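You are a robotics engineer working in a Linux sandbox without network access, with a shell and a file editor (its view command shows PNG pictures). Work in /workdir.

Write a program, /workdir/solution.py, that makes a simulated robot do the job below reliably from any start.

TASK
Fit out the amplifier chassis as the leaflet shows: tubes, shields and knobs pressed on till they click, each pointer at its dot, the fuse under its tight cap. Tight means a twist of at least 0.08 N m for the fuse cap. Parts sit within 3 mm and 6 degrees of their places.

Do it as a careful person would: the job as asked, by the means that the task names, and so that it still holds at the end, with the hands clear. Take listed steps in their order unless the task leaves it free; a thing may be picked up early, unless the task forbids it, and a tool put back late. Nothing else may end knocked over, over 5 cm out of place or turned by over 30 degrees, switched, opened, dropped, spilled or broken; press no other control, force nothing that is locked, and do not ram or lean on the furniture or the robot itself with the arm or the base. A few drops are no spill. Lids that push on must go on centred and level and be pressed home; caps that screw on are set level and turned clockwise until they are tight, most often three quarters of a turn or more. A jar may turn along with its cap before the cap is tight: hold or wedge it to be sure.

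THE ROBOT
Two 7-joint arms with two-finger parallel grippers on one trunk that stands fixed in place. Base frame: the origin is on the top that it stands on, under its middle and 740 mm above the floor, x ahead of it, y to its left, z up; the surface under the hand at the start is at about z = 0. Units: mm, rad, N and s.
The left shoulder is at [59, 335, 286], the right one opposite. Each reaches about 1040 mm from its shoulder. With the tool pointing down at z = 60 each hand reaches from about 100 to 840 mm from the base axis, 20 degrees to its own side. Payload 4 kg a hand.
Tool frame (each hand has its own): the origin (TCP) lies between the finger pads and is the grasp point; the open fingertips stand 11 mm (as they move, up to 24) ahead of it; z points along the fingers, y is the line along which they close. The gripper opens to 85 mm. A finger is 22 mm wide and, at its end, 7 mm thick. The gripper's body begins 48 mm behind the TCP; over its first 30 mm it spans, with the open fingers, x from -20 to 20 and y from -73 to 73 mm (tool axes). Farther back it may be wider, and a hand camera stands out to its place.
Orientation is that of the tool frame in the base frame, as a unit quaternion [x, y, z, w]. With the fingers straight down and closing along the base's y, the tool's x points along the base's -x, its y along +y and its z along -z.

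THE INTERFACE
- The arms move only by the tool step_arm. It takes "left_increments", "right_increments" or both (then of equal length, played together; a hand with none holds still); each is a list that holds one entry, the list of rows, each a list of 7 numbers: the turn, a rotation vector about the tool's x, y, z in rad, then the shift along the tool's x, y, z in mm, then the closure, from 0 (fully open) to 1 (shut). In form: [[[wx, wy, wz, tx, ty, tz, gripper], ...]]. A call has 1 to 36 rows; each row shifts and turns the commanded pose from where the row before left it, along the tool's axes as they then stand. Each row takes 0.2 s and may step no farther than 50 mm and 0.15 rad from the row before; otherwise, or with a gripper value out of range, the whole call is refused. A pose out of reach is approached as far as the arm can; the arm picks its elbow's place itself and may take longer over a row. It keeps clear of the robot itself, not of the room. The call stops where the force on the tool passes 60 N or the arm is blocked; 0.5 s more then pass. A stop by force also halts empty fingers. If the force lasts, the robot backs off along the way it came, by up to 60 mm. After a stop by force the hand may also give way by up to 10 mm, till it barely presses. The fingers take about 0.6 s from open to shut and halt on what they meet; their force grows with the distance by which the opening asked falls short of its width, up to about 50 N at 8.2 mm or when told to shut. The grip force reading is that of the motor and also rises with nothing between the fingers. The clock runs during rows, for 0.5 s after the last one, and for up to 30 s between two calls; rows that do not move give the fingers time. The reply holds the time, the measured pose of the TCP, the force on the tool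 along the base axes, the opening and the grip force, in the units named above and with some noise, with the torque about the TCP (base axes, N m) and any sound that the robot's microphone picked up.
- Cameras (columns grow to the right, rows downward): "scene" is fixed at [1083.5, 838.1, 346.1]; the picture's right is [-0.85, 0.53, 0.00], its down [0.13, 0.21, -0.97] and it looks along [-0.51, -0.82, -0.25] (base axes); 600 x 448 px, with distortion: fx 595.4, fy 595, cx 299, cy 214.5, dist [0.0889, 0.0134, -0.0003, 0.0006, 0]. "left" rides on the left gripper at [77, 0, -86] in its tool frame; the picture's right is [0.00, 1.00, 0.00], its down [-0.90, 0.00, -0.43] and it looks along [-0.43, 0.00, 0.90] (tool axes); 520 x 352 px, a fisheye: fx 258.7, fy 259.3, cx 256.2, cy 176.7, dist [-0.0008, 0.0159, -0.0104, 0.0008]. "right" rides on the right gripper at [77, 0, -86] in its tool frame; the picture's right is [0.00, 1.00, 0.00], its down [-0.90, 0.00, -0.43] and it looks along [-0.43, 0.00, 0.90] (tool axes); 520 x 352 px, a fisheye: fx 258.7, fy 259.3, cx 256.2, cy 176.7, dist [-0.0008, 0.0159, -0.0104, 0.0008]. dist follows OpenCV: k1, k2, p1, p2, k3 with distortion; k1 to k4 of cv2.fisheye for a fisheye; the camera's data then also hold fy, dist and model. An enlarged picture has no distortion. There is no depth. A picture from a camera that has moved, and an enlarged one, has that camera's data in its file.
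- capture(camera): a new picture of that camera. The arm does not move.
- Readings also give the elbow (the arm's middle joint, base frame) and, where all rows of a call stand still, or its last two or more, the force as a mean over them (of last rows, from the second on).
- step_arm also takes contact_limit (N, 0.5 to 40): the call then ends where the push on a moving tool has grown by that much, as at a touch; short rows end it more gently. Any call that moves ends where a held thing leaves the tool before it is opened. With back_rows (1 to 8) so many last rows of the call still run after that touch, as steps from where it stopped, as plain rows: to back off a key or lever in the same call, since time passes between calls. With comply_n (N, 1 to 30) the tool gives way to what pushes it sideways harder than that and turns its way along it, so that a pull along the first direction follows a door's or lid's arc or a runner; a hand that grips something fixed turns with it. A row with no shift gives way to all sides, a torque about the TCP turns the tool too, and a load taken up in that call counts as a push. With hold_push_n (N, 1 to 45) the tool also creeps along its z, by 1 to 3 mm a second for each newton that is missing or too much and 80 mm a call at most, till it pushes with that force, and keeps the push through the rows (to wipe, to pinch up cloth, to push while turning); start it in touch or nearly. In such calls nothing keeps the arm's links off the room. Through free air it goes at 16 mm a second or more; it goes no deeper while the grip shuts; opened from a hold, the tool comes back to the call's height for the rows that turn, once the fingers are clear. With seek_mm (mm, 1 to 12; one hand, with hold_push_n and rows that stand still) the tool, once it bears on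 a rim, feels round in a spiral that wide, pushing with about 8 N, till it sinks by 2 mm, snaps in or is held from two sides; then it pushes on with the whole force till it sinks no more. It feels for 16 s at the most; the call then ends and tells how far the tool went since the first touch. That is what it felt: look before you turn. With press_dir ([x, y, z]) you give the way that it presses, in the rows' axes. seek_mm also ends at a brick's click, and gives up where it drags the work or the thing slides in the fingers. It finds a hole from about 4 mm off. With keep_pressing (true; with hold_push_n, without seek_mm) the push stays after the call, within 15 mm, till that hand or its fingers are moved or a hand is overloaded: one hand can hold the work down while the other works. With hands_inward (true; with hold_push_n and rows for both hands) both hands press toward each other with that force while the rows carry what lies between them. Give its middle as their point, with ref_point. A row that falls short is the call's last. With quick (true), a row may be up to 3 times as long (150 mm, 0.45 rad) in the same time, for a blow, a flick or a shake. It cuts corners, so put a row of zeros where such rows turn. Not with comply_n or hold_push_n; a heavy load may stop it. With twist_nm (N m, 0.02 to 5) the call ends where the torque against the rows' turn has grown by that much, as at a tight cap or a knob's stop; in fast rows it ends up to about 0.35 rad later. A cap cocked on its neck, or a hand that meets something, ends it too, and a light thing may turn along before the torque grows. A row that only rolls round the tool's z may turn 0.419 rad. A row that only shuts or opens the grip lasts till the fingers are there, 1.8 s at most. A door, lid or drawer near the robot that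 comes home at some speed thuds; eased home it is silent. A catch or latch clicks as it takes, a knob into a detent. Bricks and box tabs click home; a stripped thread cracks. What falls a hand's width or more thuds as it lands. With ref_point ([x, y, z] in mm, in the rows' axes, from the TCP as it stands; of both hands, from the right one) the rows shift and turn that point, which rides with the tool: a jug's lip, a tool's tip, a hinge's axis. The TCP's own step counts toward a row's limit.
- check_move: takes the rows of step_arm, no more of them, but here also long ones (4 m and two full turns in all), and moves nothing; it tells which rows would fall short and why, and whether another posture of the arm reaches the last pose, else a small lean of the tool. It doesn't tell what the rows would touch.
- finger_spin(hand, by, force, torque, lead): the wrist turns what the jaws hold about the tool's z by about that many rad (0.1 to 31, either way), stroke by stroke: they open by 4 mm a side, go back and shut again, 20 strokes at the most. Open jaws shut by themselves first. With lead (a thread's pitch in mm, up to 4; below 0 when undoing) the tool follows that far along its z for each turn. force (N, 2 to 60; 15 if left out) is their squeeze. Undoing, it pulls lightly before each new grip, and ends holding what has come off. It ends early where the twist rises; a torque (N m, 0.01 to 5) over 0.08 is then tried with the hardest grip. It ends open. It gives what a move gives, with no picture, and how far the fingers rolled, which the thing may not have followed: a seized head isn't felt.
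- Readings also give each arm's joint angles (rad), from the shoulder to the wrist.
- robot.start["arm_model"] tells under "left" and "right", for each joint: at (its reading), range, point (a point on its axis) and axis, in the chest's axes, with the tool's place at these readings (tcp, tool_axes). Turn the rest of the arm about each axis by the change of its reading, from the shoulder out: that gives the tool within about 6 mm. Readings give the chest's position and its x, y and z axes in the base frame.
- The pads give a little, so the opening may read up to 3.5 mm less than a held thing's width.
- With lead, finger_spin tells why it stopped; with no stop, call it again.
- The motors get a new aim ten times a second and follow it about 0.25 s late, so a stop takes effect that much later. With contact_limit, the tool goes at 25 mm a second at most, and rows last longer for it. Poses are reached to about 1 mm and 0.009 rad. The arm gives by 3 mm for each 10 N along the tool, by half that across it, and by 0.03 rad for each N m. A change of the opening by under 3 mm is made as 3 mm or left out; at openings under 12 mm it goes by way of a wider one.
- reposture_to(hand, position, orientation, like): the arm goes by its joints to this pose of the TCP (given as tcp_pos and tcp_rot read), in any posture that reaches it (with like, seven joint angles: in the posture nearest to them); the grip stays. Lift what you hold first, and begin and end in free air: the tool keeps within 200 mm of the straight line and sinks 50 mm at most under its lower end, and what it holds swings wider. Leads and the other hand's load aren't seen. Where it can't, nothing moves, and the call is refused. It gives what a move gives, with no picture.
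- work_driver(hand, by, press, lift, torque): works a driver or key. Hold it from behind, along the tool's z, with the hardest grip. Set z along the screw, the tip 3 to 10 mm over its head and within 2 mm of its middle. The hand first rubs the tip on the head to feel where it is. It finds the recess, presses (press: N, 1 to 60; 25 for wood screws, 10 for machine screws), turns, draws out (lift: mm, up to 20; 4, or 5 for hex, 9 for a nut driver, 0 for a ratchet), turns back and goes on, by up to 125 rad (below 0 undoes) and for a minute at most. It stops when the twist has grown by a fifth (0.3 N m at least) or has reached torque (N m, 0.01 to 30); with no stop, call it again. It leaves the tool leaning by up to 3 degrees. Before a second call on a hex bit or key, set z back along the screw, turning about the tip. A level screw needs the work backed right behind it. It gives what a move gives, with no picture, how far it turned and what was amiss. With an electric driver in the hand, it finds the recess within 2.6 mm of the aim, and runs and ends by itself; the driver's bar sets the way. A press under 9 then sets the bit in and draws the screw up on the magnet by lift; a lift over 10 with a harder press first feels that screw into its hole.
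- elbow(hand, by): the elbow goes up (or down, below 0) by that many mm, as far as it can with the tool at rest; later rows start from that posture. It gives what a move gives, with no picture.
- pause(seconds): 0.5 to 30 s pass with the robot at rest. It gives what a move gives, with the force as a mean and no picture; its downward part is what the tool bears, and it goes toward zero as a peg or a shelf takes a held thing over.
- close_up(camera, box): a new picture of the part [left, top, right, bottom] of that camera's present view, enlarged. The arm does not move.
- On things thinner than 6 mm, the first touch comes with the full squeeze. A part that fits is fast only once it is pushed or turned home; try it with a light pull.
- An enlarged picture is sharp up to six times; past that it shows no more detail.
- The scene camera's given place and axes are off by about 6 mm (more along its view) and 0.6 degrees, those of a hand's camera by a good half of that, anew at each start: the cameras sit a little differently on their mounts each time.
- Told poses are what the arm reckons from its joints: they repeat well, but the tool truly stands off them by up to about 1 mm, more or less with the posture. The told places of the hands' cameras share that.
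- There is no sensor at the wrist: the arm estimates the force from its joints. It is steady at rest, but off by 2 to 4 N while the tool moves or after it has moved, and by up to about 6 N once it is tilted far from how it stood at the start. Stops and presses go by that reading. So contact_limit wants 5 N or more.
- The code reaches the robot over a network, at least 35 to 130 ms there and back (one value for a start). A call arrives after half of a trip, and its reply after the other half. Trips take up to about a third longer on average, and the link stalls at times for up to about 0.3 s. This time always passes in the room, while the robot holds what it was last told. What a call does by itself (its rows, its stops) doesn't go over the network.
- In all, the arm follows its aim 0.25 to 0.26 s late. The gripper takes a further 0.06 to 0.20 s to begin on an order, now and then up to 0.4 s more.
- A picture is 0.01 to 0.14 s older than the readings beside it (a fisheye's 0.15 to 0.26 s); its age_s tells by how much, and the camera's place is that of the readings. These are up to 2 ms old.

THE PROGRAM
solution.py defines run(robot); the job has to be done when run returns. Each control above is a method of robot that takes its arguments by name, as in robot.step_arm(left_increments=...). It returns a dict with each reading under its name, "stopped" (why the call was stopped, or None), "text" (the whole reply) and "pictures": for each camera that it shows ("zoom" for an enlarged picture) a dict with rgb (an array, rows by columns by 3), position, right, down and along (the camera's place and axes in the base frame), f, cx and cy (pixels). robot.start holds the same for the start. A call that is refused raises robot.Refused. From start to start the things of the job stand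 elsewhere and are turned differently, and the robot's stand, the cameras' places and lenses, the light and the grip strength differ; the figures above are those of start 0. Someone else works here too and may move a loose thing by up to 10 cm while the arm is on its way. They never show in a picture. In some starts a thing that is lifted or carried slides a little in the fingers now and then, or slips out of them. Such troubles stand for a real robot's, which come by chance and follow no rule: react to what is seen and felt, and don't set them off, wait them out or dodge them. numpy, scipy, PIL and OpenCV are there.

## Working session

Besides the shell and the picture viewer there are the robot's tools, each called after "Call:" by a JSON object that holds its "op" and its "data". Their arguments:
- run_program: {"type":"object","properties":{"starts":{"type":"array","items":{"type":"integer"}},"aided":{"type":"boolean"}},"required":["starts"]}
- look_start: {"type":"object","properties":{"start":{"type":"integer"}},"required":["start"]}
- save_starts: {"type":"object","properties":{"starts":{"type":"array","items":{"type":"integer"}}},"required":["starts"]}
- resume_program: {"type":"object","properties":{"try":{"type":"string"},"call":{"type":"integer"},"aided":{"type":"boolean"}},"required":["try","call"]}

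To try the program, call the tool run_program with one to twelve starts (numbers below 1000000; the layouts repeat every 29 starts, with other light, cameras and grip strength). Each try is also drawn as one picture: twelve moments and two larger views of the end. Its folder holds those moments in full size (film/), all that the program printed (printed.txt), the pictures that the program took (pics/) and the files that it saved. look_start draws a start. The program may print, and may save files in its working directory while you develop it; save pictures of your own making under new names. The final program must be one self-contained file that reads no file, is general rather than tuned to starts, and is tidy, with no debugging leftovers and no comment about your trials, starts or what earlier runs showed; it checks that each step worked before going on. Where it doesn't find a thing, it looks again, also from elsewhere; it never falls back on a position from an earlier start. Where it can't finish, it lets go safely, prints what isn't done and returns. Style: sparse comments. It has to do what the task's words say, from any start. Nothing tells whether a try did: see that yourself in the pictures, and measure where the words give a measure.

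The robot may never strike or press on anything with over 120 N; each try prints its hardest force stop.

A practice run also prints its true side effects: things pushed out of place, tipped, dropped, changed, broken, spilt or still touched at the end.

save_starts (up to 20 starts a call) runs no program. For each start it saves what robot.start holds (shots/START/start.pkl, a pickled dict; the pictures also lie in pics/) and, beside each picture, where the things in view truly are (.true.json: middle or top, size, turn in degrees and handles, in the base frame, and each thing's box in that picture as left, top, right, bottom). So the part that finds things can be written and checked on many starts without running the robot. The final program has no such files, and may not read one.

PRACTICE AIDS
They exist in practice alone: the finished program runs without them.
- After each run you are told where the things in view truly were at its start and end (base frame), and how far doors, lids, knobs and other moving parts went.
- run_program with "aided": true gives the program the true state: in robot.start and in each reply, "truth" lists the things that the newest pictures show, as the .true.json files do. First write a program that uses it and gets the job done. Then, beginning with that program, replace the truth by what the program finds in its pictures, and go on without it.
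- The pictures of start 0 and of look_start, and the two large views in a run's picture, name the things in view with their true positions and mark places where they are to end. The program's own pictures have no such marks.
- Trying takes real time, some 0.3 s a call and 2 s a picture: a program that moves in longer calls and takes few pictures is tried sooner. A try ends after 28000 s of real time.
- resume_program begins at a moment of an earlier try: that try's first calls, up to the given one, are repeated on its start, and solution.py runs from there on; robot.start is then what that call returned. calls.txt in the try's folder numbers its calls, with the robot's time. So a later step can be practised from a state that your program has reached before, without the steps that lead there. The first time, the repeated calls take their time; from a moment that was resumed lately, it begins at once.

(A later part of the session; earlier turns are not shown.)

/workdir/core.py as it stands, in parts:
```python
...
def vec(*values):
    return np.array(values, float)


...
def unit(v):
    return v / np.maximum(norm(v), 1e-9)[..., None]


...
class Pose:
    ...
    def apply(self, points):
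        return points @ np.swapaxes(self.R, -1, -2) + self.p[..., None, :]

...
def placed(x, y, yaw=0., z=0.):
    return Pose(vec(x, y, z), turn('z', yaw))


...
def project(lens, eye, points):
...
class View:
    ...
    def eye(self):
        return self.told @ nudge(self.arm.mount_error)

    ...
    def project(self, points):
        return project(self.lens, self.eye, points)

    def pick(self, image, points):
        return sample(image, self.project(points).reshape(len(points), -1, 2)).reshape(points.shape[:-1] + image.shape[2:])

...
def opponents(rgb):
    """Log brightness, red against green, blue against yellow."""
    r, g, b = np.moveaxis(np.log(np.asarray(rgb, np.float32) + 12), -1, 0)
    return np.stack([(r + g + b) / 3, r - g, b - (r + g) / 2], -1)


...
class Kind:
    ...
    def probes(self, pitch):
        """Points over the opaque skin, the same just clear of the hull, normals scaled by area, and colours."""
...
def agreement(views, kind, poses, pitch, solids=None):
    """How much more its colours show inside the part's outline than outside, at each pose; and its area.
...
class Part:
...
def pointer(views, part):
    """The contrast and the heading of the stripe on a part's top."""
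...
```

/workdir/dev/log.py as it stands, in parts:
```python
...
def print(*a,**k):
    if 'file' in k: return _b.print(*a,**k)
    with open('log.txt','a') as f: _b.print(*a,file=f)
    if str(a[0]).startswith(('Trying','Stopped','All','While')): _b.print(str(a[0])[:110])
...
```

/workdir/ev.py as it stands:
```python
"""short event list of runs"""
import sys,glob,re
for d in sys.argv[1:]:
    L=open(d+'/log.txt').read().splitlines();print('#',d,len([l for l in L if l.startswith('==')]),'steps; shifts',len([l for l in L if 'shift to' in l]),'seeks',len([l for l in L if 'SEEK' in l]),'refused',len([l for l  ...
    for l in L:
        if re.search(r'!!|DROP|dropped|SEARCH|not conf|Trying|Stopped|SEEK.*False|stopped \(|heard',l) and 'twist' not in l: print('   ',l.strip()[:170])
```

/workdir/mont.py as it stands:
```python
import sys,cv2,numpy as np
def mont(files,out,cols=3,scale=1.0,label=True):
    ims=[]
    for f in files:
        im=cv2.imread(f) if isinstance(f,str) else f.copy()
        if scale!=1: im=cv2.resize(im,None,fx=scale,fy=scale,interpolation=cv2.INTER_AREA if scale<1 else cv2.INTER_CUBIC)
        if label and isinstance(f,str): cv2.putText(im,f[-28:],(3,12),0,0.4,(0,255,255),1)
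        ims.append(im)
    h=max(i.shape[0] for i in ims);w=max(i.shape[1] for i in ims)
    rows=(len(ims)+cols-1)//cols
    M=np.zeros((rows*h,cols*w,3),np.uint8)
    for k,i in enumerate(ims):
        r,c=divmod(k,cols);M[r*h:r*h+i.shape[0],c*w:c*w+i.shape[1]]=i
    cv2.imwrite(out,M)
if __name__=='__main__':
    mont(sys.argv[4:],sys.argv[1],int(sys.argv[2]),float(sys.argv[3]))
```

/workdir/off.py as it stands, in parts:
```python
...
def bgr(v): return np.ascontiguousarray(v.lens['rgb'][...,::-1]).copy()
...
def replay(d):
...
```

Call:
{"op": "run_program", "data": {"starts": [13,14,15,16,17,18,19,20], "aided": true}}

```text
start 13: the program ran to its end; ended at 1394 s after 804 calls; force stops 0; side effects: none; picture: runs/030_start13/film.png
truly, at the start (base frame, mm): amplifier chassis middle [608.0, 413.0, 58.0], turned 91.0 degrees; cartridge fuse middle [722.0, 144.0, 22.0], turned 90.0 degrees; rectifier tube middle [615.0, 115.0, 48.0], turned 90.0 degrees; power tube middle [585.0, -25.0, 16.0], turned -90.0 degrees; power tube middle [559.0, 174.0, 16.0], turned 1.0 degrees; preamp tube middle [647.0, -28.0, 11.0], turned 45.0 degrees; preamp tube middle [680.0, 115.0, 41.0], turned 90.0 degrees; preamp tube middle [680.0, 173.0, 41.0], turned 90.0 degrees; tube shield middle [560.0, 650.0, 15.0], turned -24.0 degrees; tube shield middle [482.0, 746.0, 15.0], turned 85.0 degrees; tube shield middle [546.0, 784.0, 15.0], turned -114.0 degrees; fuse cap middle [796.0, 797.0, 12.0], turned -133.0 degrees; red pointer knob middle [659.0, 735.0, 9.0], turned 98.0 degrees; black pointer knob middle [737.0, 667.0, 9.0], turned 99.0 degrees; black pointer knob middle [635.0, 792.0, 9.0], turned -128.0 degrees; cream pointer knob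 middle [672.0, 664.0, 9.0], turned 167.0 degrees
truly, at the end (base frame, mm): amplifier chassis middle [608.0, 413.0, 58.0], turned 91.0 degrees; rectifier tube middle [553.0, 352.0, 95.0], turned 171.0 degrees; power tube middle [552.0, 412.0, 101.0], turned 51.0 degrees; power tube middle [551.0, 472.0, 101.0], turned 100.0 degrees; preamp tube middle [609.0, 503.0, 86.0], turned -80.0 degrees; preamp tube middle [610.0, 443.0, 86.0], turned 107.0 degrees; preamp tube middle [611.0, 383.0, 86.0], turned 91.0 degrees; tube shield middle [609.0, 503.0, 89.0], turned 31.0 degrees; tube shield middle [610.0, 443.0, 89.0], turned 48.0 degrees; tube shield middle [611.0, 383.0, 89.0], turned -79.0 degrees; fuse cap middle [622.0, 289.0, 81.0], turned 56.0 degrees; red pointer knob middle [668.0, 324.0, 67.0], turned 92.0 degrees; black pointer knob middle [667.0, 384.0, 67.0], turned 92.0 degrees; black pointer knob middle [666.0, 444.0, 67.0], turned 91.0 degrees; cream pointer knob middle [665.0, 504.0, 67.0], turned 91.0 degrees; amplifier leaflet middle [395.0, 482.0, 133.0], turned 90.0 degrees
Trying again: the fingers met something over the power tube.
Trying again: the arm was held up on its way.
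All parts are fitted.

start 14: the program ran to its end; ended at 1668 s after 967 calls; force stops 0; side effects: none; picture: runs/030_start14/film.png
truly, at the start (base frame, mm): amplifier chassis middle [700.0, 70.0, 58.0], turned 90.0 degrees; cartridge fuse middle [828.0, -245.0, 22.0], turned 88.0 degrees; rectifier tube middle [658.0, -286.0, 16.0], turned 172.0 degrees; power tube middle [702.0, -379.0, 16.0], turned -104.0 degrees; power tube middle [555.0, -96.0, 16.0], turned -37.0 degrees; preamp tube middle [782.0, -370.0, 11.0], turned 176.0 degrees; preamp tube middle [785.0, -272.0, 41.0], turned 88.0 degrees; preamp tube middle [787.0, -214.0, 41.0], turned 88.0 degrees; tube shield middle [628.0, 281.0, 15.0], turned -4.0 degrees; tube shield middle [595.0, 365.0, 15.0], turned -110.0 degrees; tube shield middle [600.0, 465.0, 15.0], turned 41.0 degrees; fuse cap middle [748.0, 403.0, 12.0], turned -112.0 degrees; red pointer knob middle [682.0, 389.0, 9.0], turned 151.0 degrees; black pointer knob middle [832.0, 294.0, 9.0], turned -59.0 degrees; black pointer knob middle [774.0, 458.0, 9.0], turned -88.0 degrees; cream pointer knob middle [765.0, 331.0, 9.0], turned -21.0 degrees
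truly, at the end (base frame, mm): amplifier chassis middle [700.0, 70.0, 58.0], turned 90.0 degrees; cartridge fuse middle [711.0, -55.0, 71.0], turned 110.0 degrees; rectifier tube middle [644.0, 10.0, 95.0], turned -140.0 degrees; power tube middle [644.0, 130.0, 101.0], turned 71.0 degrees; power tube middle [644.0, 70.0, 101.0], turned 79.0 degrees; preamp tube middle [702.0, 160.0, 86.0], turned 165.0 degrees; preamp tube middle [702.0, 100.0, 86.0], turned 80.0 degrees; preamp tube middle [702.0, 40.0, 86.0], turned 90.0 degrees; tube shield middle [702.0, 40.0, 89.0], turned -68.0 degrees; tube shield middle [702.0, 160.0, 89.0], turned 131.0 degrees; tube shield middle [702.0, 100.0, 89.0], turned 97.0 degrees; fuse cap middle [712.0, -55.0, 81.0], turned -172.0 degrees; red pointer knob middle [758.0, -20.0, 67.0], turned 89.0 degrees; black pointer knob middle [758.0, 40.0, 67.0], turned 90.0 degrees; black pointer knob middle [758.0, 100.0, 67.0], turned 90.0 degrees; cream pointer knob middle [758.0, 160.0, 67.0], turned 91.0 degrees
All parts are fitted.

start 15: the program ran to its end; ended at 843 s after 478 calls; force stops 0; side effects: amp knob2 on the floor; picture: runs/030_start15/film.png
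truly, at the start (base frame, mm): amplifier chassis middle [587.0, 476.0, 58.0], turned 88.0 degrees; cartridge fuse middle [695.0, 208.0, 22.0], turned 94.0 degrees; rectifier tube middle [512.0, 132.0, 16.0], turned -89.0 degrees; power tube middle [595.0, 113.0, 54.0], turned 94.0 degrees; power tube middle [433.0, 252.0, 16.0], turned -29.0 degrees; preamp tube middle [586.0, 20.0, 11.0], turned 75.0 degrees; preamp tube middle [656.0, 176.0, 41.0], turned 94.0 degrees; preamp tube middle [651.0, 234.0, 41.0], turned 94.0 degrees; tube shield middle [642.0, 746.0, 32.0], turned 87.0 degrees; tube shield middle [526.0, 789.0, 32.0], turned 97.0 degrees; tube shield middle [395.0, 831.0, 15.0], turned -16.0 degrees; fuse cap middle [711.0, 794.0, 12.0], turned -65.0 degrees; red pointer knob middle [517.0, 721.0, 9.0], turned 136.0 degrees; black pointer knob middle [713.0, 714.0, 9.0], turned 45.0 degrees; black pointer knob middle [607.0, 809.0, 9.0], turned 100.0 degrees; cream pointer knob middle [573.0, 721.0, 9.0], turned -32.0 degrees
truly, at the end (base frame, mm): amplifier chassis middle [615.0, 794.0, 58.0], turned 161.0 degrees; rectifier tube middle [654.0, 722.0, 95.0], turned -170.0 degrees; power tube middle [597.0, 741.0, 101.0], turned -148.0 degrees; power tube middle [540.0, 760.0, 101.0], turned 154.0 degrees; preamp tube middle [644.0, 786.0, 86.0], turned 15.0 degrees; preamp tube middle [587.0, 806.0, 86.0], turned -165.0 degrees; preamp tube middle [530.0, 825.0, 86.0], turned 161.0 degrees; tube shield middle [587.0, 806.0, 89.0], turned 118.0 degrees; tube shield middle [644.0, 786.0, 89.0], turned 136.0 degrees; tube shield middle [530.0, 825.0, 89.0], turned -12.0 degrees; fuse cap middle [737.0, 766.0, 84.0], turned -77.0 degrees;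 red pointer knob middle [420.0, 817.0, 9.0], turned 110.0 degrees; black pointer knob middle [756.0, 859.0, 9.0], turned 54.0 degrees; black pointer knob middle [293.0, 1358.0, -728.0], turned -33.0 degrees; amplifier leaflet middle [335.0, 548.0, 133.0], turned 94.0 degrees; splash cymbal middle [155.0, 490.0, 54.0], turned -90.0 degrees
Trying again: the fuse cap would not go in.
Trying again: the arm was held up on its way.
Trying again: the arm was held up on its way.
Trying again: the arm was held up on its way.
Trying again: the arm was held up on its way.
Trying again: the arm was held up on its way.
Trying again: the arm was held up on its way.
Trying again: the arm was held up on its way.
Trying again: the arm was held up on its way.
Trying again: the arm was held up on its way.
Trying again: the arm was held up on its way.
Trying again: the arm was held up on its way.
Trying again: the arm was held up on its way.
Trying again: the arm was held up on its way.
Stopped: the arm was held up on its way. Not done: fuse cap, red knob, black knob, black knob, cream knob.
While withdrawing: the arm was held up on its way.

start 16: the program ran to its end; ended at 1559 s after 965 calls; force stops 0; side effects: none; picture: runs/030_start16/film.png
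truly, at the start (base frame, mm): amplifier chassis middle [713.0, 28.0, 58.0], turned 94.0 degrees; cartridge fuse middle [751.0, -286.0, 22.0], turned 81.0 degrees; rectifier tube middle [640.0, -297.0, 48.0], turned 81.0 degrees; power tube middle [631.0, -354.0, 54.0], turned 81.0 degrees; power tube middle [565.0, -124.0, 16.0], turned -29.0 degrees; preamp tube middle [695.0, -365.0, 41.0], turned 81.0 degrees; preamp tube middle [704.0, -308.0, 41.0], turned 81.0 degrees; preamp tube middle [714.0, -250.0, 41.0], turned 81.0 degrees; tube shield middle [545.0, 187.0, 15.0], turned 177.0 degrees; tube shield middle [548.0, 281.0, 15.0], turned -89.0 degrees; tube shield middle [518.0, 379.0, 15.0], turned 5.0 degrees; fuse cap middle [698.0, 285.0, 12.0], turned 159.0 degrees; red pointer knob middle [653.0, 346.0, 9.0], turned -162.0 degrees; black pointer knob middle [755.0, 276.0, 9.0], turned 16.0 degrees; black pointer knob middle [737.0, 373.0, 9.0], turned 136.0 degrees; cream pointer knob middle [600.0, 273.0, 9.0], turned -177.0 degrees
truly, at the end (base frame, mm): amplifier chassis middle [713.0, 28.0, 58.0], turned 94.0 degrees; rectifier tube middle [661.0, -36.0, 95.0], turned 96.0 degrees; power tube middle [657.0, 24.0, 101.0], turned 93.0 degrees; power tube middle [653.0, 84.0, 101.0], turned 98.0 degrees; preamp tube middle [713.0, 58.0, 86.0], turned 111.0 degrees; tube shield middle [709.0, 118.0, 89.0], turned 135.0 degrees; tube shield middle [717.0, -2.0, 89.0], turned -75.0 degrees; tube shield middle [713.0, 58.0, 89.0], turned 83.0 degrees; fuse cap middle [733.0, -96.0, 81.0], turned 179.0 degrees; red pointer knob middle [777.0, -58.0, 67.0], turned 94.0 degrees; black pointer knob middle [769.0, 62.0, 67.0], turned 94.0 degrees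; black pointer knob middle [773.0, 2.0, 67.0], turned 93.0 degrees; cream pointer knob middle [765.0, 122.0, 67.0], turned 93.0 degrees; pickup leaflet middle [424.0, -480.0, 133.0], turned -90.0 degrees; pickup cover middle [255.0, -565.0, 8.0], turned -93.0 degrees; brass base plate middle [150.0, -565.0, 22.0], turned -90.0 degrees
Trying again: a cream knob is not where it was.
Trying again: no cream knob could be taken.
Trying again: a cream knob is not where it was.
Trying again: no cream knob could be taken.
Trying again: no cream knob could be taken.
All parts are fitted.

start 17: the program ran to its end; ended at 2034 s after 1278 calls; force stops 0; side effects: none; picture: runs/030_start17/film.png
truly, at the start (base frame, mm): amplifier chassis middle [665.0, 83.0, 58.0], turned 92.0 degrees; cartridge fuse middle [772.0, -206.0, 22.0], turned 90.0 degrees; rectifier tube middle [568.0, -260.0, 17.0], turned 90.0 degrees; power tube middle [679.0, -365.0, 16.0], turned -31.0 degrees; power tube middle [583.0, -159.0, 16.0], turned -11.0 degrees; preamp tube middle [753.0, -351.0, 11.0], turned -67.0 degrees; preamp tube middle [730.0, -235.0, 41.0], turned 90.0 degrees; preamp tube middle [708.0, -136.0, 11.0], turned -173.0 degrees; tube shield middle [634.0, 326.0, 15.0], turned -164.0 degrees; tube shield middle [633.0, 398.0, 15.0], turned 158.0 degrees; tube shield middle [463.0, 429.0, 15.0], turned -11.0 degrees; fuse cap middle [776.0, 480.0, 12.0], turned -149.0 degrees; red pointer knob middle [744.0, 394.0, 9.0], turned 137.0 degrees; black pointer knob middle [805.0, 323.0, 9.0], turned -67.0 degrees; black pointer knob middle [802.0, 399.0, 9.0], turned 123.0 degrees; cream pointer knob middle [726.0, 332.0, 9.0], turned 62.0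 degrees
truly, at the end (base frame, mm): amplifier chassis middle [665.0, 83.0, 58.0], turned 92.0 degrees; rectifier tube middle [611.0, 22.0, 95.0], turned 70.0 degrees; power tube middle [609.0, 82.0, 101.0], turned 71.0 degrees; power tube middle [607.0, 142.0, 101.0], turned -79.0 degrees; preamp tube middle [666.0, 113.0, 86.0], turned 61.0 degrees; preamp tube middle [668.0, 53.0, 86.0], turned 82.0 degrees; preamp tube middle [664.0, 173.0, 86.0], turned 84.0 degrees; tube shield middle [664.0, 173.0, 89.0], turned 109.0 degrees; tube shield middle [666.0, 113.0, 89.0], turned 71.0 degrees; tube shield middle [668.0, 53.0, 89.0], turned -34.0 degrees; fuse cap middle [681.0, -41.0, 81.0], turned -143.0 degrees; red pointer knob middle [726.0, -5.0, 67.0], turned 92.0 degrees; black pointer knob middle [722.0, 115.0, 67.0], turned 92.0 degrees; black pointer knob middle [724.0, 55.0, 67.0], turned 92.0 degrees; cream pointer knob middle [720.0, 175.0, 67.0], turned 92.0 degrees; pickup leaflet middle [474.0, -430.0, 133.0], turned -90.0 degrees
Trying again: the fingers met something over the power tube.
Trying again: the fingers met something over the power tube.
Trying again: the tube shield has been moved.
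Trying again: a tube shield is not where it was.
All parts are fitted.

start 18: the program ran to its end; ended at 1402 s after 799 calls; force stops 0; side effects: none; picture: runs/030_start18/film.png
truly, at the start (base frame, mm): amplifier chassis middle [648.0, 26.0, 58.0], turned 83.0 degrees; cartridge fuse middle [736.0, -247.0, 22.0], turned 93.0 degrees; rectifier tube middle [556.0, -260.0, 16.0], turned 15.0 degrees; power tube middle [608.0, -435.0, 16.0], turned -136.0 degrees; power tube middle [627.0, -225.0, 54.0], turned 93.0 degrees; preamp tube middle [686.0, -415.0, 11.0], turned 49.0 degrees; preamp tube middle [695.0, -279.0, 41.0], turned 93.0 degrees; preamp tube middle [692.0, -221.0, 41.0], turned 93.0 degrees; tube shield middle [582.0, 264.0, 15.0], turned 138.0 degrees; tube shield middle [522.0, 339.0, 32.0], turned 83.0 degrees; tube shield middle [472.0, 399.0, 15.0], turned 12.0 degrees; fuse cap middle [747.0, 407.0, 12.0], turned 28.0 degrees; red pointer knob middle [744.0, 347.0, 9.0], turned 113.0 degrees; black pointer knob middle [808.0, 222.0, 9.0], turned -126.0 degrees; black pointer knob middle [595.0, 351.0, 9.0], turned -172.0 degrees; cream pointer knob middle [720.0, 277.0, 9.0], turned 70.0 degrees
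truly, at the end (base frame, mm): amplifier chassis middle [648.0, 26.0, 58.0], turned 83.0 degrees; rectifier tube middle [586.0, -27.0, 95.0], turned 122.0 degrees; power tube middle [600.0, 92.0, 101.0], turned -104.0 degrees; power tube middle [593.0, 33.0, 101.0], turned 123.0 degrees; preamp tube middle [647.0, -4.0, 86.0], turned 104.0 degrees; preamp tube middle [661.0, 115.0, 86.0], turned 43.0 degrees; preamp tube middle [654.0, 56.0, 86.0], turned 103.0 degrees; tube shield middle [661.0, 115.0, 89.0], turned 112.0 degrees; tube shield middle [647.0, -4.0, 89.0], turned 158.0 degrees; tube shield middle [654.0, 56.0, 89.0], turned 63.0 degrees; fuse cap middle [645.0, -99.0, 81.0], turned 32.0 degrees; red pointer knob middle [695.0, -70.0, 67.0], turned 83.0 degrees; black pointer knob middle [710.0, 49.0, 67.0], turned 83.0 degrees; black pointer knob middle [702.0, -11.0, 67.0], turned 83.0 degrees; cream pointer knob middle [717.0, 108.0, 67.0], turned 82.0 degrees; pickup leaflet middle [424.0, -480.0, 133.0], turned -90.0 degrees
All parts are fitted.

start 19: the program ran to its end; ended at 1323 s after 751 calls; force stops 0; side effects: none; picture: runs/030_start19/film.png
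truly, at the start (base frame, mm): amplifier chassis middle [649.0, 368.0, 58.0], turned 84.0 degrees; rectifier tube middle [636.0, 42.0, 48.0], turned 93.0 degrees; power tube middle [556.0, 31.0, 16.0], turned -159.0 degrees; power tube middle [633.0, 100.0, 54.0], turned 93.0 degrees; preamp tube middle [691.0, -90.0, 11.0], turned -3.0 degrees; preamp tube middle [701.0, 45.0, 41.0], turned 93.0 degrees; preamp tube middle [698.0, 103.0, 41.0], turned 93.0 degrees; tube shield middle [556.0, 623.0, 15.0], turned 126.0 degrees; tube shield middle [551.0, 693.0, 32.0], turned 76.0 degrees; tube shield middle [494.0, 718.0, 15.0], turned -91.0 degrees; fuse cap middle [722.0, 656.0, 12.0], turned 150.0 degrees; red pointer knob middle [627.0, 649.0, 9.0], turned 87.0 degrees; black pointer knob middle [720.0, 594.0, 9.0], turned 69.0 degrees; black pointer knob middle [732.0, 779.0, 9.0], turned 174.0 degrees; cream pointer knob middle [639.0, 602.0, 9.0], turned 175.0 degrees; amplifier leaflet middle [398.0, 418.0, 133.0], turned 90.0 degrees
truly, at the end (base frame, mm): amplifier chassis middle [649.0, 368.0, 58.0], turned 84.0 degrees; rectifier tube middle [587.0, 315.0, 95.0], turned -161.0 degrees; power tube middle [593.0, 374.0, 101.0], turned 125.0 degrees; power tube middle [600.0, 434.0, 101.0], turned 177.0 degrees; preamp tube middle [661.0, 457.0, 86.0], turned -99.0 degrees; preamp tube middle [654.0, 398.0, 86.0], turned 114.0 degrees; preamp tube middle [648.0, 338.0, 86.0], turned 124.0 degrees; tube shield middle [654.0, 398.0, 89.0], turned -74.0 degrees; tube shield middle [648.0, 338.0, 89.0], turned 30.0 degrees; tube shield middle [661.0, 457.0, 89.0], turned -124.0 degrees; fuse cap middle [647.0, 242.0, 81.0], turned 149.0 degrees;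 red pointer knob middle [697.0, 272.0, 67.0], turned 83.0 degrees; black pointer knob middle [703.0, 332.0, 67.0], turned 84.0 degrees; black pointer knob middle [710.0, 391.0, 67.0], turned 84.0 degrees; cream pointer knob middle [717.0, 451.0, 67.0], turned 85.0 degrees; amplifier leaflet middle [398.0, 418.0, 133.0], turned 90.0 degrees
truly, parts that move: teal tape mailer tuck flap turns from 90 (shut) to 0 (open) degrees: -0 at the start, -0 to -0 on the way, -0 at the end
All parts are fitted.

start 20: the program ran to its end; ended at 1394 s after 851 calls; force stops 0; side effects: none; picture: runs/030_start20/film.png
truly, at the start (base frame, mm): amplifier chassis middle [666.0, 73.0, 58.0], turned 90.0 degrees; cartridge fuse middle [772.0, -206.0, 22.0], turned 90.0 degrees; rectifier tube middle [665.0, -235.0, 48.0], turned 90.0 degrees; power tube middle [652.0, -368.0, 16.0], turned -9.0 degrees; power tube middle [665.0, -177.0, 54.0], turned 90.0 degrees; preamp tube middle [714.0, -340.0, 11.0], turned -156.0 degrees; preamp tube middle [730.0, -235.0, 41.0], turned 90.0 degrees; preamp tube middle [730.0, -131.0, 11.0], turned 78.0 degrees; tube shield middle [650.0, 360.0, 15.0], turned -96.0 degrees; tube shield middle [503.0, 397.0, 15.0], turned 153.0 degrees; tube shield middle [610.0, 484.0, 15.0], turned 34.0 degrees; fuse cap middle [788.0, 448.0, 12.0], turned 113.0 degrees; red pointer knob middle [595.0, 387.0, 9.0], turned 92.0 degrees; black pointer knob middle [797.0, 300.0, 9.0], turned 126.0 degrees; black pointer knob middle [756.0, 395.0, 9.0], turned 140.0 degrees; cream pointer knob middle [704.0, 320.0, 9.0], turned 61.0 degrees
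truly, at the end (base frame, mm): amplifier chassis middle [666.0, 73.0, 58.0], turned 90.0 degrees; rectifier tube middle [610.0, 13.0, 95.0], turned 90.0 degrees; power tube middle [610.0, 133.0, 101.0], turned -70.0 degrees; power tube middle [610.0, 73.0, 101.0], turned 130.0 degrees; preamp tube middle [668.0, 103.0, 86.0], turned 38.0 degrees; preamp tube middle [668.0, 43.0, 86.0], turned 80.0 degrees; preamp tube middle [668.0, 163.0, 86.0], turned -91.0 degrees; tube shield middle [668.0, 43.0, 89.0], turned 60.0 degrees; tube shield middle [668.0, 103.0, 89.0], turned 92.0 degrees; tube shield middle [668.0, 163.0, 89.0], turned 134.0 degrees; fuse cap middle [679.0, -52.0, 81.0], turned 106.0 degrees; red pointer knob middle [724.0, -17.0, 67.0], turned 90.0 degrees; black pointer knob middle [724.0, 103.0, 67.0], turned 92.0 degrees; black pointer knob middle [724.0, 43.0, 67.0], turned 90.0 degrees; cream pointer knob middle [724.0, 163.0, 67.0], turned 90.0 degrees; pickup leaflet middle [474.0, -430.0, 133.0], turned -90.0 degrees
All parts are fitted.
```

```bash
cd /workdir && python3 ev.py runs/030_start{13,14,16,17,18,19,20} | cut -c1-200; tail -45 runs/030_start15/log.txt | head -14 | cut -c1-170; grep -n "" runs/030_start15/moves.txt | tail -58 | head -40 | cut -d: -f2- | sed 's/ q \[[^]]*\]//' | cut -c1-210
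```

```text
# runs/030_start13 15 steps; shifts 7 seeks 4 refused 0 strokes 1085 ['== cream knob call 768 cpu 90']
    Trying again: the fingers met something over the power tube.
    [pick] power tube [-0.5  3.3 -0.5] tilt 92 / 92.0 yaw 0 !!
    [held] power tube [ 2.9 -3.  -1.6] tilt 94 / 92.1 yaw 0 !!
    [held] preamp tube [-0.4  1.5 -1.6] tilt 5 / 0.1 yaw 0 !!
    call 387 ['stopped (left hand): the held thing left the tool; the commanded pose ']
    Trying again: the arm was held up on its way.
    DROP 387 tube shield from [559. 651.  15.] at [535. 682.  78.] seats False
    dropped now [([525.0, 650.0, 15.0], 90)] seen [([482.0, 747.0, 15.0], 90, 0.82), ([526.0, 651.0, 15.0], 90, 0.8)]
# runs/030_start14 15 steps; shifts 8 seeks 6 refused 7 strokes 1118 ['== cream knob call 927 cpu 98']
    SEEK 623 5 False
# runs/030_start16 15 steps; shifts 2 seeks 8 refused 2 strokes 1122 ['== cream knob call 764 cpu 60']
    [held] power tube [ 1.   1.2 -3.4] tilt 93 / 92.1 yaw 0 !!
    [held] preamp tube [-1.   0.5 -3. ] tilt 0 / 0.1 yaw 0 !!
    SEEK 513 5 False
    not confirmed cream knob [600. 274.   9.] 0.73 view 96 [('preamp tube', array([614., 270.,  28.]), np.float64(0.47))]
    Trying again: a cream knob is not where it was.
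    SEARCH 780 99
    Trying again: no cream knob could be taken.
    not confirmed cream knob [600. 274.  10.] 0.61 view 119 []
    Trying again: a cream knob is not where it was.
    SEARCH 839 122
    Trying again: no cream knob could be taken.
    SEARCH 881 140
    Trying again: no cream knob could be taken.
# runs/030_start17 15 steps; shifts 10 seeks 5 refused 2 strokes 1572 ['== cream knob call 1242 cpu 116']
    [pick] rectifier tube [-3.   2.3  0.5] tilt 90 / 92.0 yaw 0 !!
    [held] rectifier tube [-1.9  3.2  0.7] tilt 90 / 92.0 yaw 0 !!
    Trying again: the fingers met something over the power tube.
    Trying again: the fingers met something over the power tube.
    [pick] tube shield [70.  43.3  0. ] tilt 90 / 90.0 yaw 0 !!
    Trying again: the tube shield has been moved.
    not confirmed tube shield [466. 426.  15.] 0.85 view 85 []
    Trying again: a tube shield is not where it was.
# runs/030_start18 15 steps; shifts 4 seeks 4 refused 1 strokes 1101 ['== cream knob call 759 cpu 71']
    [held] rectifier tube [ 1.3 -4.3 -0.2] tilt 93 / 92.0 yaw 0 !!
# runs/030_start19 15 steps; shifts 2 seeks 13 refused 0 strokes 1093 ['== cream knob call 711 cpu 59']
    [held] rectifier tube [ -1.4  -0.6 -10.9] tilt 0 / 0.1 yaw 0 !!
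    [held] power tube [-0.5  0.  -3.2] tilt 0 / 0.2 yaw 0 !!
    SEEK 131 5 False
    SEEK 137 7 False
    [held] power tube [-1.  -1.1 -3.8] tilt 0 / 0.2 yaw 0 !!
    SEEK 478 5 False
    SEEK 484 7 False
# runs/030_start20 15 steps; shifts 5 seeks 5 refused 5 strokes 1136 ['== cream knob call 812 cpu 78']
    [pick] tube shield [0.5 3.4 0. ] tilt 90 / 90.0 yaw 0 !!
   release off [-0.7  0.7 -0.1]
== tube shield call 341 cpu 48
  349 tube shield left shift to [470. 832.] [393. 831.  15.] 90 cost 25 score 0.81
   [pick] tube shield [2.  0.5 0. ] tilt 90 / 90.0 yaw 0 
   [held] tube shield [-1.3  1.  -0.5] tilt 90 / 89.9 yaw 0 
   release off [ 1.   0.3 -0.1]
  372 tube shield left seat [439. 840.  15.] 90 cost 13 score 0.81
   [pick] tube shield [0.  0.2 0. ] tilt 90 / 90.0 yaw 0 
   [held] tube shield [-0.6  0.5  0.7] tilt 1 / 0.1 yaw 0 
  call 393 ['the left tool went since the first touch: [1.5, 0.7, -6.7]']
   SEEK 393 5 True
   release off [1.  0.5 0. ]
== fuse call 401 cpu 52
  408 fuse left seat [695. 207.  22.] 0 cost 14 score 0.62
416 step l 711.9 [694.8, 207.2, 51.5] e [0.1, -0.2, -0.5] F [1.0, 0.1, 0.5] Mz 0.11 gap 5.9  
417 step l 713.6 [694.4, 207.3, 102.4] e [-0.3, -0.1, 0.4] F [0.1, 0.5, -1.4] Mz -0.07 gap 5.9  
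418 repo l 715.6 [594.4, 350.4, 144.6] e [-0.6, 0.1, 0.1] F [1.5, 0.7, -1.4] Mz 0.17 gap 5.9 ('dq', 0.03) 
419 step l 716.4 [594.5, 350.3, 144.4] e [-0.5, 0.0, -0.1] F [1.6, 0.8, -0.8] Mz 0.12 gap 5.9  
421 step l 717.8 [595.2, 350.1, 125.6] e [0.2, -0.2, 0.1] F [-0.5, 1.8, -0.1] Mz 0.01 gap 5.9  
422 step l 718.8 [595.1, 350.1, 125.5] e [0.1, -0.2, 0.0] F [-0.5, 1.8, 0.0] Mz 0.01 gap 5.9  
423 step l 721.3 [594.9, 350.7, 105.5] e [-0.1, 0.4, 0.0] F [-0.1, 2.0, 0.9] Mz 0.15 gap 5.9  
424 step l 722.3 [595.0, 350.7, 105.6] e [0.1, 0.0, 0.1] F [-0.1, 2.1, 0.9] Mz 0.15 gap 5.9  
425 step l 723.7 [594.9, 350.7, 105.6] e [0.0, 0.0, 0.1] F [-0.2, 2.2, 0.9] Mz 0.14 gap 14.1  
426 step l 725.5 [594.8, 350.3, 155.8] e [-0.1, -0.4, 0.3] F [0.6, 1.0, -1.6] Mz 0.08 gap 14.1  
427 repo l 728.7 [674.8, 765.5, 145.8] e [-0.3, 0.6, -0.6] F [0.3, -0.1, -0.6] Mz 0.0 gap 14.1 ('dq', 0.01) 
428 step l 729.5 [675.0, 765.1, 146.3] e [-0.1, 0.2, -0.1] F [0.3, -0.1, -0.6] Mz 0.07 gap 14.1  
430 repo l 733.4 [621.9, 757.2, 116.8] e [0.6, 0.1, 0.3] F [-0.2, -0.1, -1.1] Mz 0.09 gap 14.1 ('dq', 0.05) 
431 step l 734.2 [621.0, 757.5, 116.9] e [-0.3, 0.4, 0.4] F [0.0, -0.3, -1.0] Mz -0.02 gap 14.1  
433 step l 736.7 [621.0, 757.5, 116.8] e [-0.3, 0.4, 0.3] F [0.0, -0.2, -1.3] Mz -0.04 gap 34.1  
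434 repo l 740.2 [711.5, 793.7, 83.6] e [0.0, 0.2, -0.4] F [0.6, 0.2, -0.3] Mz 0.07 gap 34.1 ('dq', 0.01) 
435 step l 740.9 [711.5, 793.6, 83.7] e [0.0, 0.1, -0.3] F [0.6, 0.1, -0.3] Mz 0.07 gap 34.1  
437 step l 743.4 [711.5, 793.2, 37.0] e [0.0, -0.3, 0.0] F [-0.1, 1.9, 1.2] Mz 0.06 gap 34.1  
438 step l 744.4 [711.5, 793.4, 33.8] e [0.0, -0.1, -0.2] F [-0.4, 1.8, 0.9] Mz -0.03 gap 34.1  
439 step l 745.5 [711.5, 793.3, 33.7] e [0.0, -0.2, -0.3] F [-0.5, 1.8, 1.0] Mz -0.02 gap 26.0  
440 step l 747.3 [711.5, 793.3, 83.6] e [0.0, -0.2, -0.4] F [-1.2, 0.8, -2.8] Mz 0.06 gap 26.0  
441 repo l 751.0 [594.6, 350.0, 141.5] e [-0.1, -0.3, -0.2] F [-0.5, 1.7, -0.6] Mz 0.09 gap 26.0 ('dq', 0.01) 
442 step l 751.8 [594.8, 350.1, 141.2] e [0.1, -0.2, -0.5] F [-0.4, 1.6, -0.5] Mz 0.1 gap 26.0  
444 step l 753.5 [594.7, 350.7, 113.8] e [0.0, 0.4, -0.9] F [-1.3, 1.3, 1.1] Mz 0.0 gap 26.0  
445 step l 754.5 [594.9, 350.5, 114.3] e [0.2, 0.2, -0.4] F [-1.2, 1.4, 1.1] Mz 0.02 gap 26.0  
446 step l 756.0 [595.0, 350.6, 106.3] e [0.3, 0.3, 3.2] F [-1.0, 1.4, 1.4] Mz 0.13 gap 25.5  ["stopped in row 5 (left hand): the force on the tool changed by as much as was asked; the commanded pose now lies o
447 step l 773.2 [594.2, 350.8, 106.0] e [-0.8, 0.2, -0.3] F [5.8, 1.1, 9.2] Mz -0.02 gap 25.5  ['the left tool went since the first touch: [-0.5, 0.2, -0.4]']
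448 step l 774.9 [586.8, 349.3, 106.0] e [-7.4, -1.5, -22.0] F [6.9, -1.2, -24.1] Mz 0.2 gap 25.3  
449 repo l 775.8 [586.8, 349.3, 106.0] e [0.0, 0.0, 0.0] F [0.7, 0.9, -1.4] Mz 0.12 gap 25.3 ('dq', 0.0) 
450 step l 777.1 [587.0, 349.1, 106.0] e [-7.7, -1.2, -8.7] F [-0.5, 0.9, -0.5] Mz -0.12 gap 25.3  ["stopped in row 2 (left hand): the force on the tool changed by as much as was asked; the commanded pose now l
451 step l 794.2 [586.6, 349.0, 105.9] e [-0.4, -0.1, -0.1] F [6.2, 2.5, 5.8] Mz 0.12 gap 25.3  ['the left tool went since the first touch: [-0.2, -0.1, -0.2]']
452 step l 796.0 [577.7, 347.1, 105.9] e [-8.9, -1.9, -22.0] F [5.3, 2.0, -27.8] Mz 0.06 gap 25.3  
453 repo l 796.8 [577.6, 347.1, 105.9] e [-0.1, 0.0, 0.0] F [-1.2, 0.8, -3.2] Mz 0.03 gap 25.3 ('dq', 0.0) 
454 step l 798.0 [577.6, 347.0, 105.9] e [-17.1, -3.3, -8.8] F [-2.0, 1.8, -2.1] Mz -0.0 gap 25.3  ["stopped in row 2 (left hand): the force on the tool changed by as much as was asked; the commanded pose now l
455 step l 815.2 [577.0, 347.1, 105.6] e [-0.6, 0.1, -0.3] F [-0.9, 0.8, 8.8] Mz 0.09 gap 25.3  ['the left tool went since the first touch: [-0.4, 0.0, -0.2]']
456 step l 816.9 [571.2, 345.8, 105.7] e [-5.8, -1.3, -21.9] F [4.4, -0.6, -25.9] Mz 0.09 gap 25.3  
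457 repo l 817.8 [571.2, 345.7, 105.7] e [0.0, -0.1, 0.0] F [-2.0, 0.4, -2.8] Mz -0.07 gap 25.3 ('dq', 0.01) 
458 step l 819.1 [565.4, 350.0, 122.2] e [-5.8, 4.2, -19.5] F [0.1, 7.6, -38.0] Mz -0.0 gap 25.3  
459 repo l 823.0 [736.6, 766.4, 106.3] e [25.2, -27.1, 22.6] F [14.7, -27.0, 12.8] Mz 0.06 gap 25.3 ('dq', 0.05) ['heard: thud, thud']
460 repo l 823.8 [736.5, 766.4, 106.2] e [25.1, -27.1, 22.5] F [14.6, -27.0, 12.5] Mz 0.07 gap 25.3 ('dq', 0.05) 
```

```bash
cd /workdir && for s in 13 14 16 17 18 19 20; do echo "## $s"; n=$(grep -A12 "== fuse cap" runs/030_start$s/log.txt | grep SEEK | head -1 | awk '{print $2}'); grep -A12 "== fuse cap" runs/030_start$s/log.txt | grep "held\|SEEK\|release" | tr '\n' ' ' | tr -s ' '; echo; awk -v n=$n '$1>=n-4 && $1<=n+6' runs/030_start$s/moves.txt | grep "touch\|changed\|-2[0-9]\.[0-9]\] F\|-8\.[0-9]\] F" | sed 's/ q \[[^]]*\]//; s/stopped in row [0-9]* ([a-z ]*): //; s/the [a-z]* tool went since the first touch//' | cut -c1-150; done
```

```text
## 13
 [held] fuse cap [1.4 0.4 2.8] tilt 2 / 0.1 yaw 0 SEEK 572 5 True release off [-1.1 -0.7 -2.2] 
571 step l 1004.7 [621.9, 288.7, 103.2] e [-0.1, 0.1, 4.8] F [-0.8, -1.4, -0.2] Mz -0.41 gap 25.2  ["the force on the tool changed by as much as was a
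572 step l 1014.3 [621.0, 288.0, 99.5] e [-0.9, -0.7, -3.7] F [-2.5, -0.4, -0.7] Mz -0.16 gap 25.2  [': [-1.1, -0.8, -4.0]', 'it sank and bears again,
## 14
 [held] fuse cap [-1.4 1.5 -0.1] tilt 0 / 0.1 yaw 0 SEEK 623 5 False SEEK 625 7 True release off [ 0.6 -0.5 0.1] 
621 step l 1121.2 [712.6, -55.9, 106.3] e [-0.1, -0.2, 3.2] F [2.3, 1.4, 8.7] Mz 0.1 gap 25.3  [': [-0.3, 0.0, -0.1]']
622 step l 1123.0 [712.8, -56.0, 106.3] e [0.2, -0.1, -22.0] F [13.8, -5.4, -14.5] Mz 0.04 gap 25.3  
624 step l 1125.1 [712.9, -56.0, 106.3] e [0.2, -0.3, -8.7] F [-0.3, 0.5, 0.4] Mz -0.02 gap 25.3  ["the force on the tool changed by as much as was as
625 step l 1135.3 [712.4, -55.8, 106.1] e [-0.5, 0.2, -0.2] F [1.3, -0.8, 0.4] Mz -0.17 gap 25.3  [': [-0.6, 0.3, 0.0]', 'it sank and bears again, or 
## 16
 [held] fuse cap [0. 1.2 0.6] tilt 0 / 0.2 yaw 0 SEEK 513 5 False SEEK 517 7 True release off [ 0.4 -0.5 -0.6] 
510 step l 844.4 [733.6, -96.9, 110.2] e [0.6, -0.3, 6.8] F [-0.3, 0.1, 1.9] Mz -0.0 gap 25.5  ["the force on the tool changed by as much as was asked
511 step l 861.6 [738.3, -101.1, 109.5] e [4.7, -4.2, -0.7] F [-1.8, 7.0, 8.3] Mz 0.0 gap 25.5  [': [3.9, -3.7, -0.7]']
516 step l 868.2 [733.5, -96.9, 110.3] e [0.5, -0.3, 6.6] F [-1.9, -1.3, 1.0] Mz -0.02 gap 25.5  ["the force on the tool changed by as much as was ask
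517 step l 878.9 [732.6, -96.7, 105.9] e [-0.9, 0.2, -4.4] F [-0.9, -0.7, 0.8] Mz -0.02 gap 25.1  [': [-1.1, 0.3, -4.7]', 'it sank and bears again, or
## 17
 [held] fuse cap [-0.8 0.6 1.9] tilt 3 / 0.2 yaw 0 SEEK 736 5 True release off [ 1. -0.3 -1.1] 
736 step l 1317.4 [681.9, -41.3, 104.8] e [0.4, -0.2, 2.1] F [0.6, -1.5, 4.0] Mz 0.11 gap 25.2  [': [-0.4, 0.2, -0.1]', 'it sank and bears again, or i
## 18
 [held] fuse cap [0.8 0.5 0.2] tilt 0 / 0.0 yaw 0 SEEK 520 5 True release off [-0. -0.3 0.2] 
519 step l 923.8 [645.6, -100.0, 110.5] e [0.3, -0.7, 7.1] F [-0.4, 2.0, 1.0] Mz 0.04 gap 26.0  ["the force on the tool changed by as much as was aske
520 step l 934.8 [644.2, -99.1, 106.8] e [-1.4, 0.9, -3.7] F [1.8, 1.3, -0.3] Mz 0.1 gap 26.0  [': [-1.4, 0.8, -3.9]', 'it sank and bears again, or is
## 19
 [held] fuse cap [-0.4 -0.1 0.1] tilt 0 / 0.2 yaw 0 SEEK 478 5 False SEEK 484 7 False SEEK 488 10 True release off [-0.8 0.3 -0.7] 
475 step l 836.6 [648.2, 242.5, 104.2] e [0.2, 0.4, 3.1] F [2.5, -1.3, 1.3] Mz -0.22 gap 25.9  ["the force on the tool changed by as much as was asked
476 step l 853.9 [647.4, 242.2, 104.0] e [-0.8, -0.3, -0.2] F [8.6, 2.9, 4.8] Mz -0.12 gap 25.9  [': [-0.7, -0.3, -0.2]']
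481 step l 860.2 [647.8, 241.9, 107.3] e [-0.2, -0.2, 5.6] F [2.0, -1.1, 0.5] Mz -0.27 gap 25.9  ["the force on the tool changed by as much as was ask
482 step l 877.6 [647.0, 242.0, 103.9] e [-0.8, 0.1, -3.4] F [5.5, -1.4, 7.5] Mz -0.13 gap 25.9  [': [-0.7, -0.2, -0.1]']
## 20
 [held] fuse cap [-0.3 1.3 0.4] tilt 0 / 0.0 yaw 0 SEEK 567 5 True release off [ 0.2 -0.3 0.2] 
567 step l 975.8 [678.9, -53.2, 106.3] e [0.5, -0.1, 2.8] F [-2.0, -1.5, -1.3] Mz -0.01 gap 25.6  [': [0.2, 0.0, 0.1]', 'it sank and bears again, or i
```

```bash
cd /workdir && grep stroke runs/030_start17/log.txt | awk '{printf "%s %s %s | ",$2,$3,$(NF-1)$NF}'; echo; for s in 030_start13 030_start17 029_start10; do echo "# $s"; grep -B2 -A2 "met something" runs/$s/log.txt | cut -c1-130; done; export OMP_NUM_THREADS=1 OPENBLAS_NUM_THREADS=1; cat > t43.py <<'E'
from off import *
s,rig,V,C,wide,close=replay('runs/030_start16')
ims=[]
for i in (94,95,117,118,-4,-3):
    v=V[i];P=vec(600,273,19);im=bgr(v);u=v.project(P[None])[0].astype(int)
    pts=placed(600,273).apply(CREAM.probes(3)[0]);n=CREAM.probes(3)[2];f=(unit(v.eye.p-pts)*unit(n)).sum(1)>0.3
    top=f&(pts[:,2]>18.5);side=f&~top
    print(i,v.d['tag'],v.arm.side,'top',np.median(v.pick(v.colours,pts[top][None])[0],0),'side',np.median(v.pick(v.colours,pts[side][None])[0],0),agreement([v],CREAM,placed(600,273)[None],2.5,[])[0],pointer([v],Part(CREAM,placed(600,273))),v.arm.bench_colour,np.median(opponents(v.image).reshape(-1,3),0))
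    ims.append(im)
mont(ims,'v/m.png',3,0.6)
E
python3 t43.py
```

```text
90 True [(84.0,121.0)] | 90 True [(84.0,32.0)] | 76 False [(84.0,-44.0)] | 90 True [(83.0,-134.0)] | 90 True [(83.0,137.0)] | 90 True [(83.0,47.0)] | 90 True [(83.0,-43.0)] | 90 True [(82.0,-133.0)] | 90 True [(82.0,137.0)] | 90 True [(82.0,47.0)] | 90 True [(82.0,-43.0)] | 90 True [(81.0,-133.0)] | 19 False [(81.0,-143.0)] | 5 False [(81.0,-144.0)] | 20 False [(81.0,-146.0)] | 16 False [(81.0,-148.0)] | 15 False [(81.0,-148.0)] | 9 False [(81.0,-145.0)] | 18 False [(81.0,-148.0)] | 7 False [(81.0,-144.0)] | 15 False [(81.0,-148.0)] | 16 False [(81.0,-147.0)] | 17 False [(81.0,-148.0)] | 7 False [(81.0,-145.0)] | 15 False [(81.0,-147.0)] | 4 False [(81.0,-144.0)] | 16 False [(81.0,-148.0)] | 17 False [(81.0,-145.0)] | 14 False [(81.0,-147.0)] | 5 False [(81.0,-145.0)] | 16 False [(81.0,-147.0)] | 8 False [(81.0,-145.0)] | 17 False [(81.0,-148.0)] | 10 False [(81.0,-146.0)] | 22 False [(81.0,-146.0)] | 15 False [(81.0,-148.0)] | 15 False [(81.0,-148.0)] | 14 False [(81.0,-148.0)] | 18 False [(81.0,-145.0)] | 15 False [(81.0,-148.0)] | 17 False [(81.0,-148.0)] | 4 False [(81.0,-145.0)] | 17 False [(81.0,-148.0)] | 20 False [(81.0,-147.0)] | 14 False [(81.0,-148.0)] | 18 False [(81.0,-148.0)] | 16 False [(81.0,-148.0)] | 3 False [(81.0,-144.0)] | 8 False [(81.0,-145.0)] | 4 False [(81.0,-143.0)] | 
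# 030_start13
  157 power tube left shift to [796. 738.] [559. 171.  16.] 90 cost 47 score 0.48
   [pick] power tube [ 0.   2.8 -0.5] tilt 92 / 92.0 yaw 0 
Trying again: the fingers met something over the power tube.
  172 power tube left shift to [586. 752.] [560. 171.  16.] 90 cost 70 score 0.49
   [pick] power tube [-0.5  3.3 -0.5] tilt 92 / 92.0 yaw 0 !!
# 030_start17
  236 power tube left shift to [ 505. -164.] [ 582. -160.   16.] 90 cost 24 score 0.53
   [pick] power tube [ 1.   1.3 -0.5] tilt 92 / 92.0 yaw 0 
Trying again: the fingers met something over the power tube.
  259 power tube right shift to [ 505. -164.] [ 582. -160.   16.] 90 cost 26 score 0.53
   [pick] power tube [ 1.5  1.3 -0.5] tilt 92 / 92.0 yaw 0 
Trying again: the fingers met something over the power tube.
  274 power tube right shift to [ 498. -177.] [ 582. -161.   16.] 90 cost 27 score 0.53
   [pick] power tube [ 0.5  1.8 -0.5] tilt 92 / 92.0 yaw 0 
# 029_start10
  164 power tube right shift to [ 552. -489.] [ 560. -219.   16.] L cost 27 score 0.58
   [pick] power tube [ 0.   2.1 -0.5] tilt 92 / 92.0 yaw 0 
Trying again: the fingers met something over the power tube.
  178 power tube right shift to [ 481. -221.] [ 560. -220.   16.] L cost 28 score 0.56
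   [pick] power tube [ 0.   3.1 -0.5] tilt 92 / 92.0 yaw 0 
94 examine left top [ 0.31  0.03 -0.08] side [-0.06  0.11 -0.12] [0.41] (np.float64(0.6936805783775879), np.int64(280)) [ 5.2   0.06 -0.27] [ 5.07  0.07 -0.3 ]
95 examine left top [ 0.37  0.09 -0.12] side [-0.18  0.12 -0.16] [0.67] (np.float64(0.7094270770381075), np.int64(284)) [ 5.2   0.06 -0.27] [ 4.91  0.07 -0.29]
117 examine left top [ 0.33  0.07 -0.1 ] side [ 0.    0.11 -0.13] [0.56] (np.float64(0.7054603028448101), np.int64(276)) [ 5.2   0.06 -0.27] [ 5.02  0.07 -0.3 ]
118 examine left top [ 0.35  0.03 -0.09] side [-0.17  0.12 -0.16] [0.27] (np.float64(0.6834539695455634), np.int64(284)) [ 5.2   0.06 -0.27] [ 5.    0.07 -0.29]
-4 examine left top [ 0.34  0.08 -0.1 ] side [-0.06  0.1  -0.11] [0.58] (np.float64(0.7091227339789293), np.int64(280)) [ 5.2   0.06 -0.27] [ 5.01  0.07 -0.3 ]
-3 examine left top [ 0.36  0.07 -0.11] side [-0.17  0.12 -0.16] [0.52] (np.float64(0.698354908456873), np.int64(284)) [ 5.2   0.06 -0.27] [ 4.97  0.07 -0.29]
```

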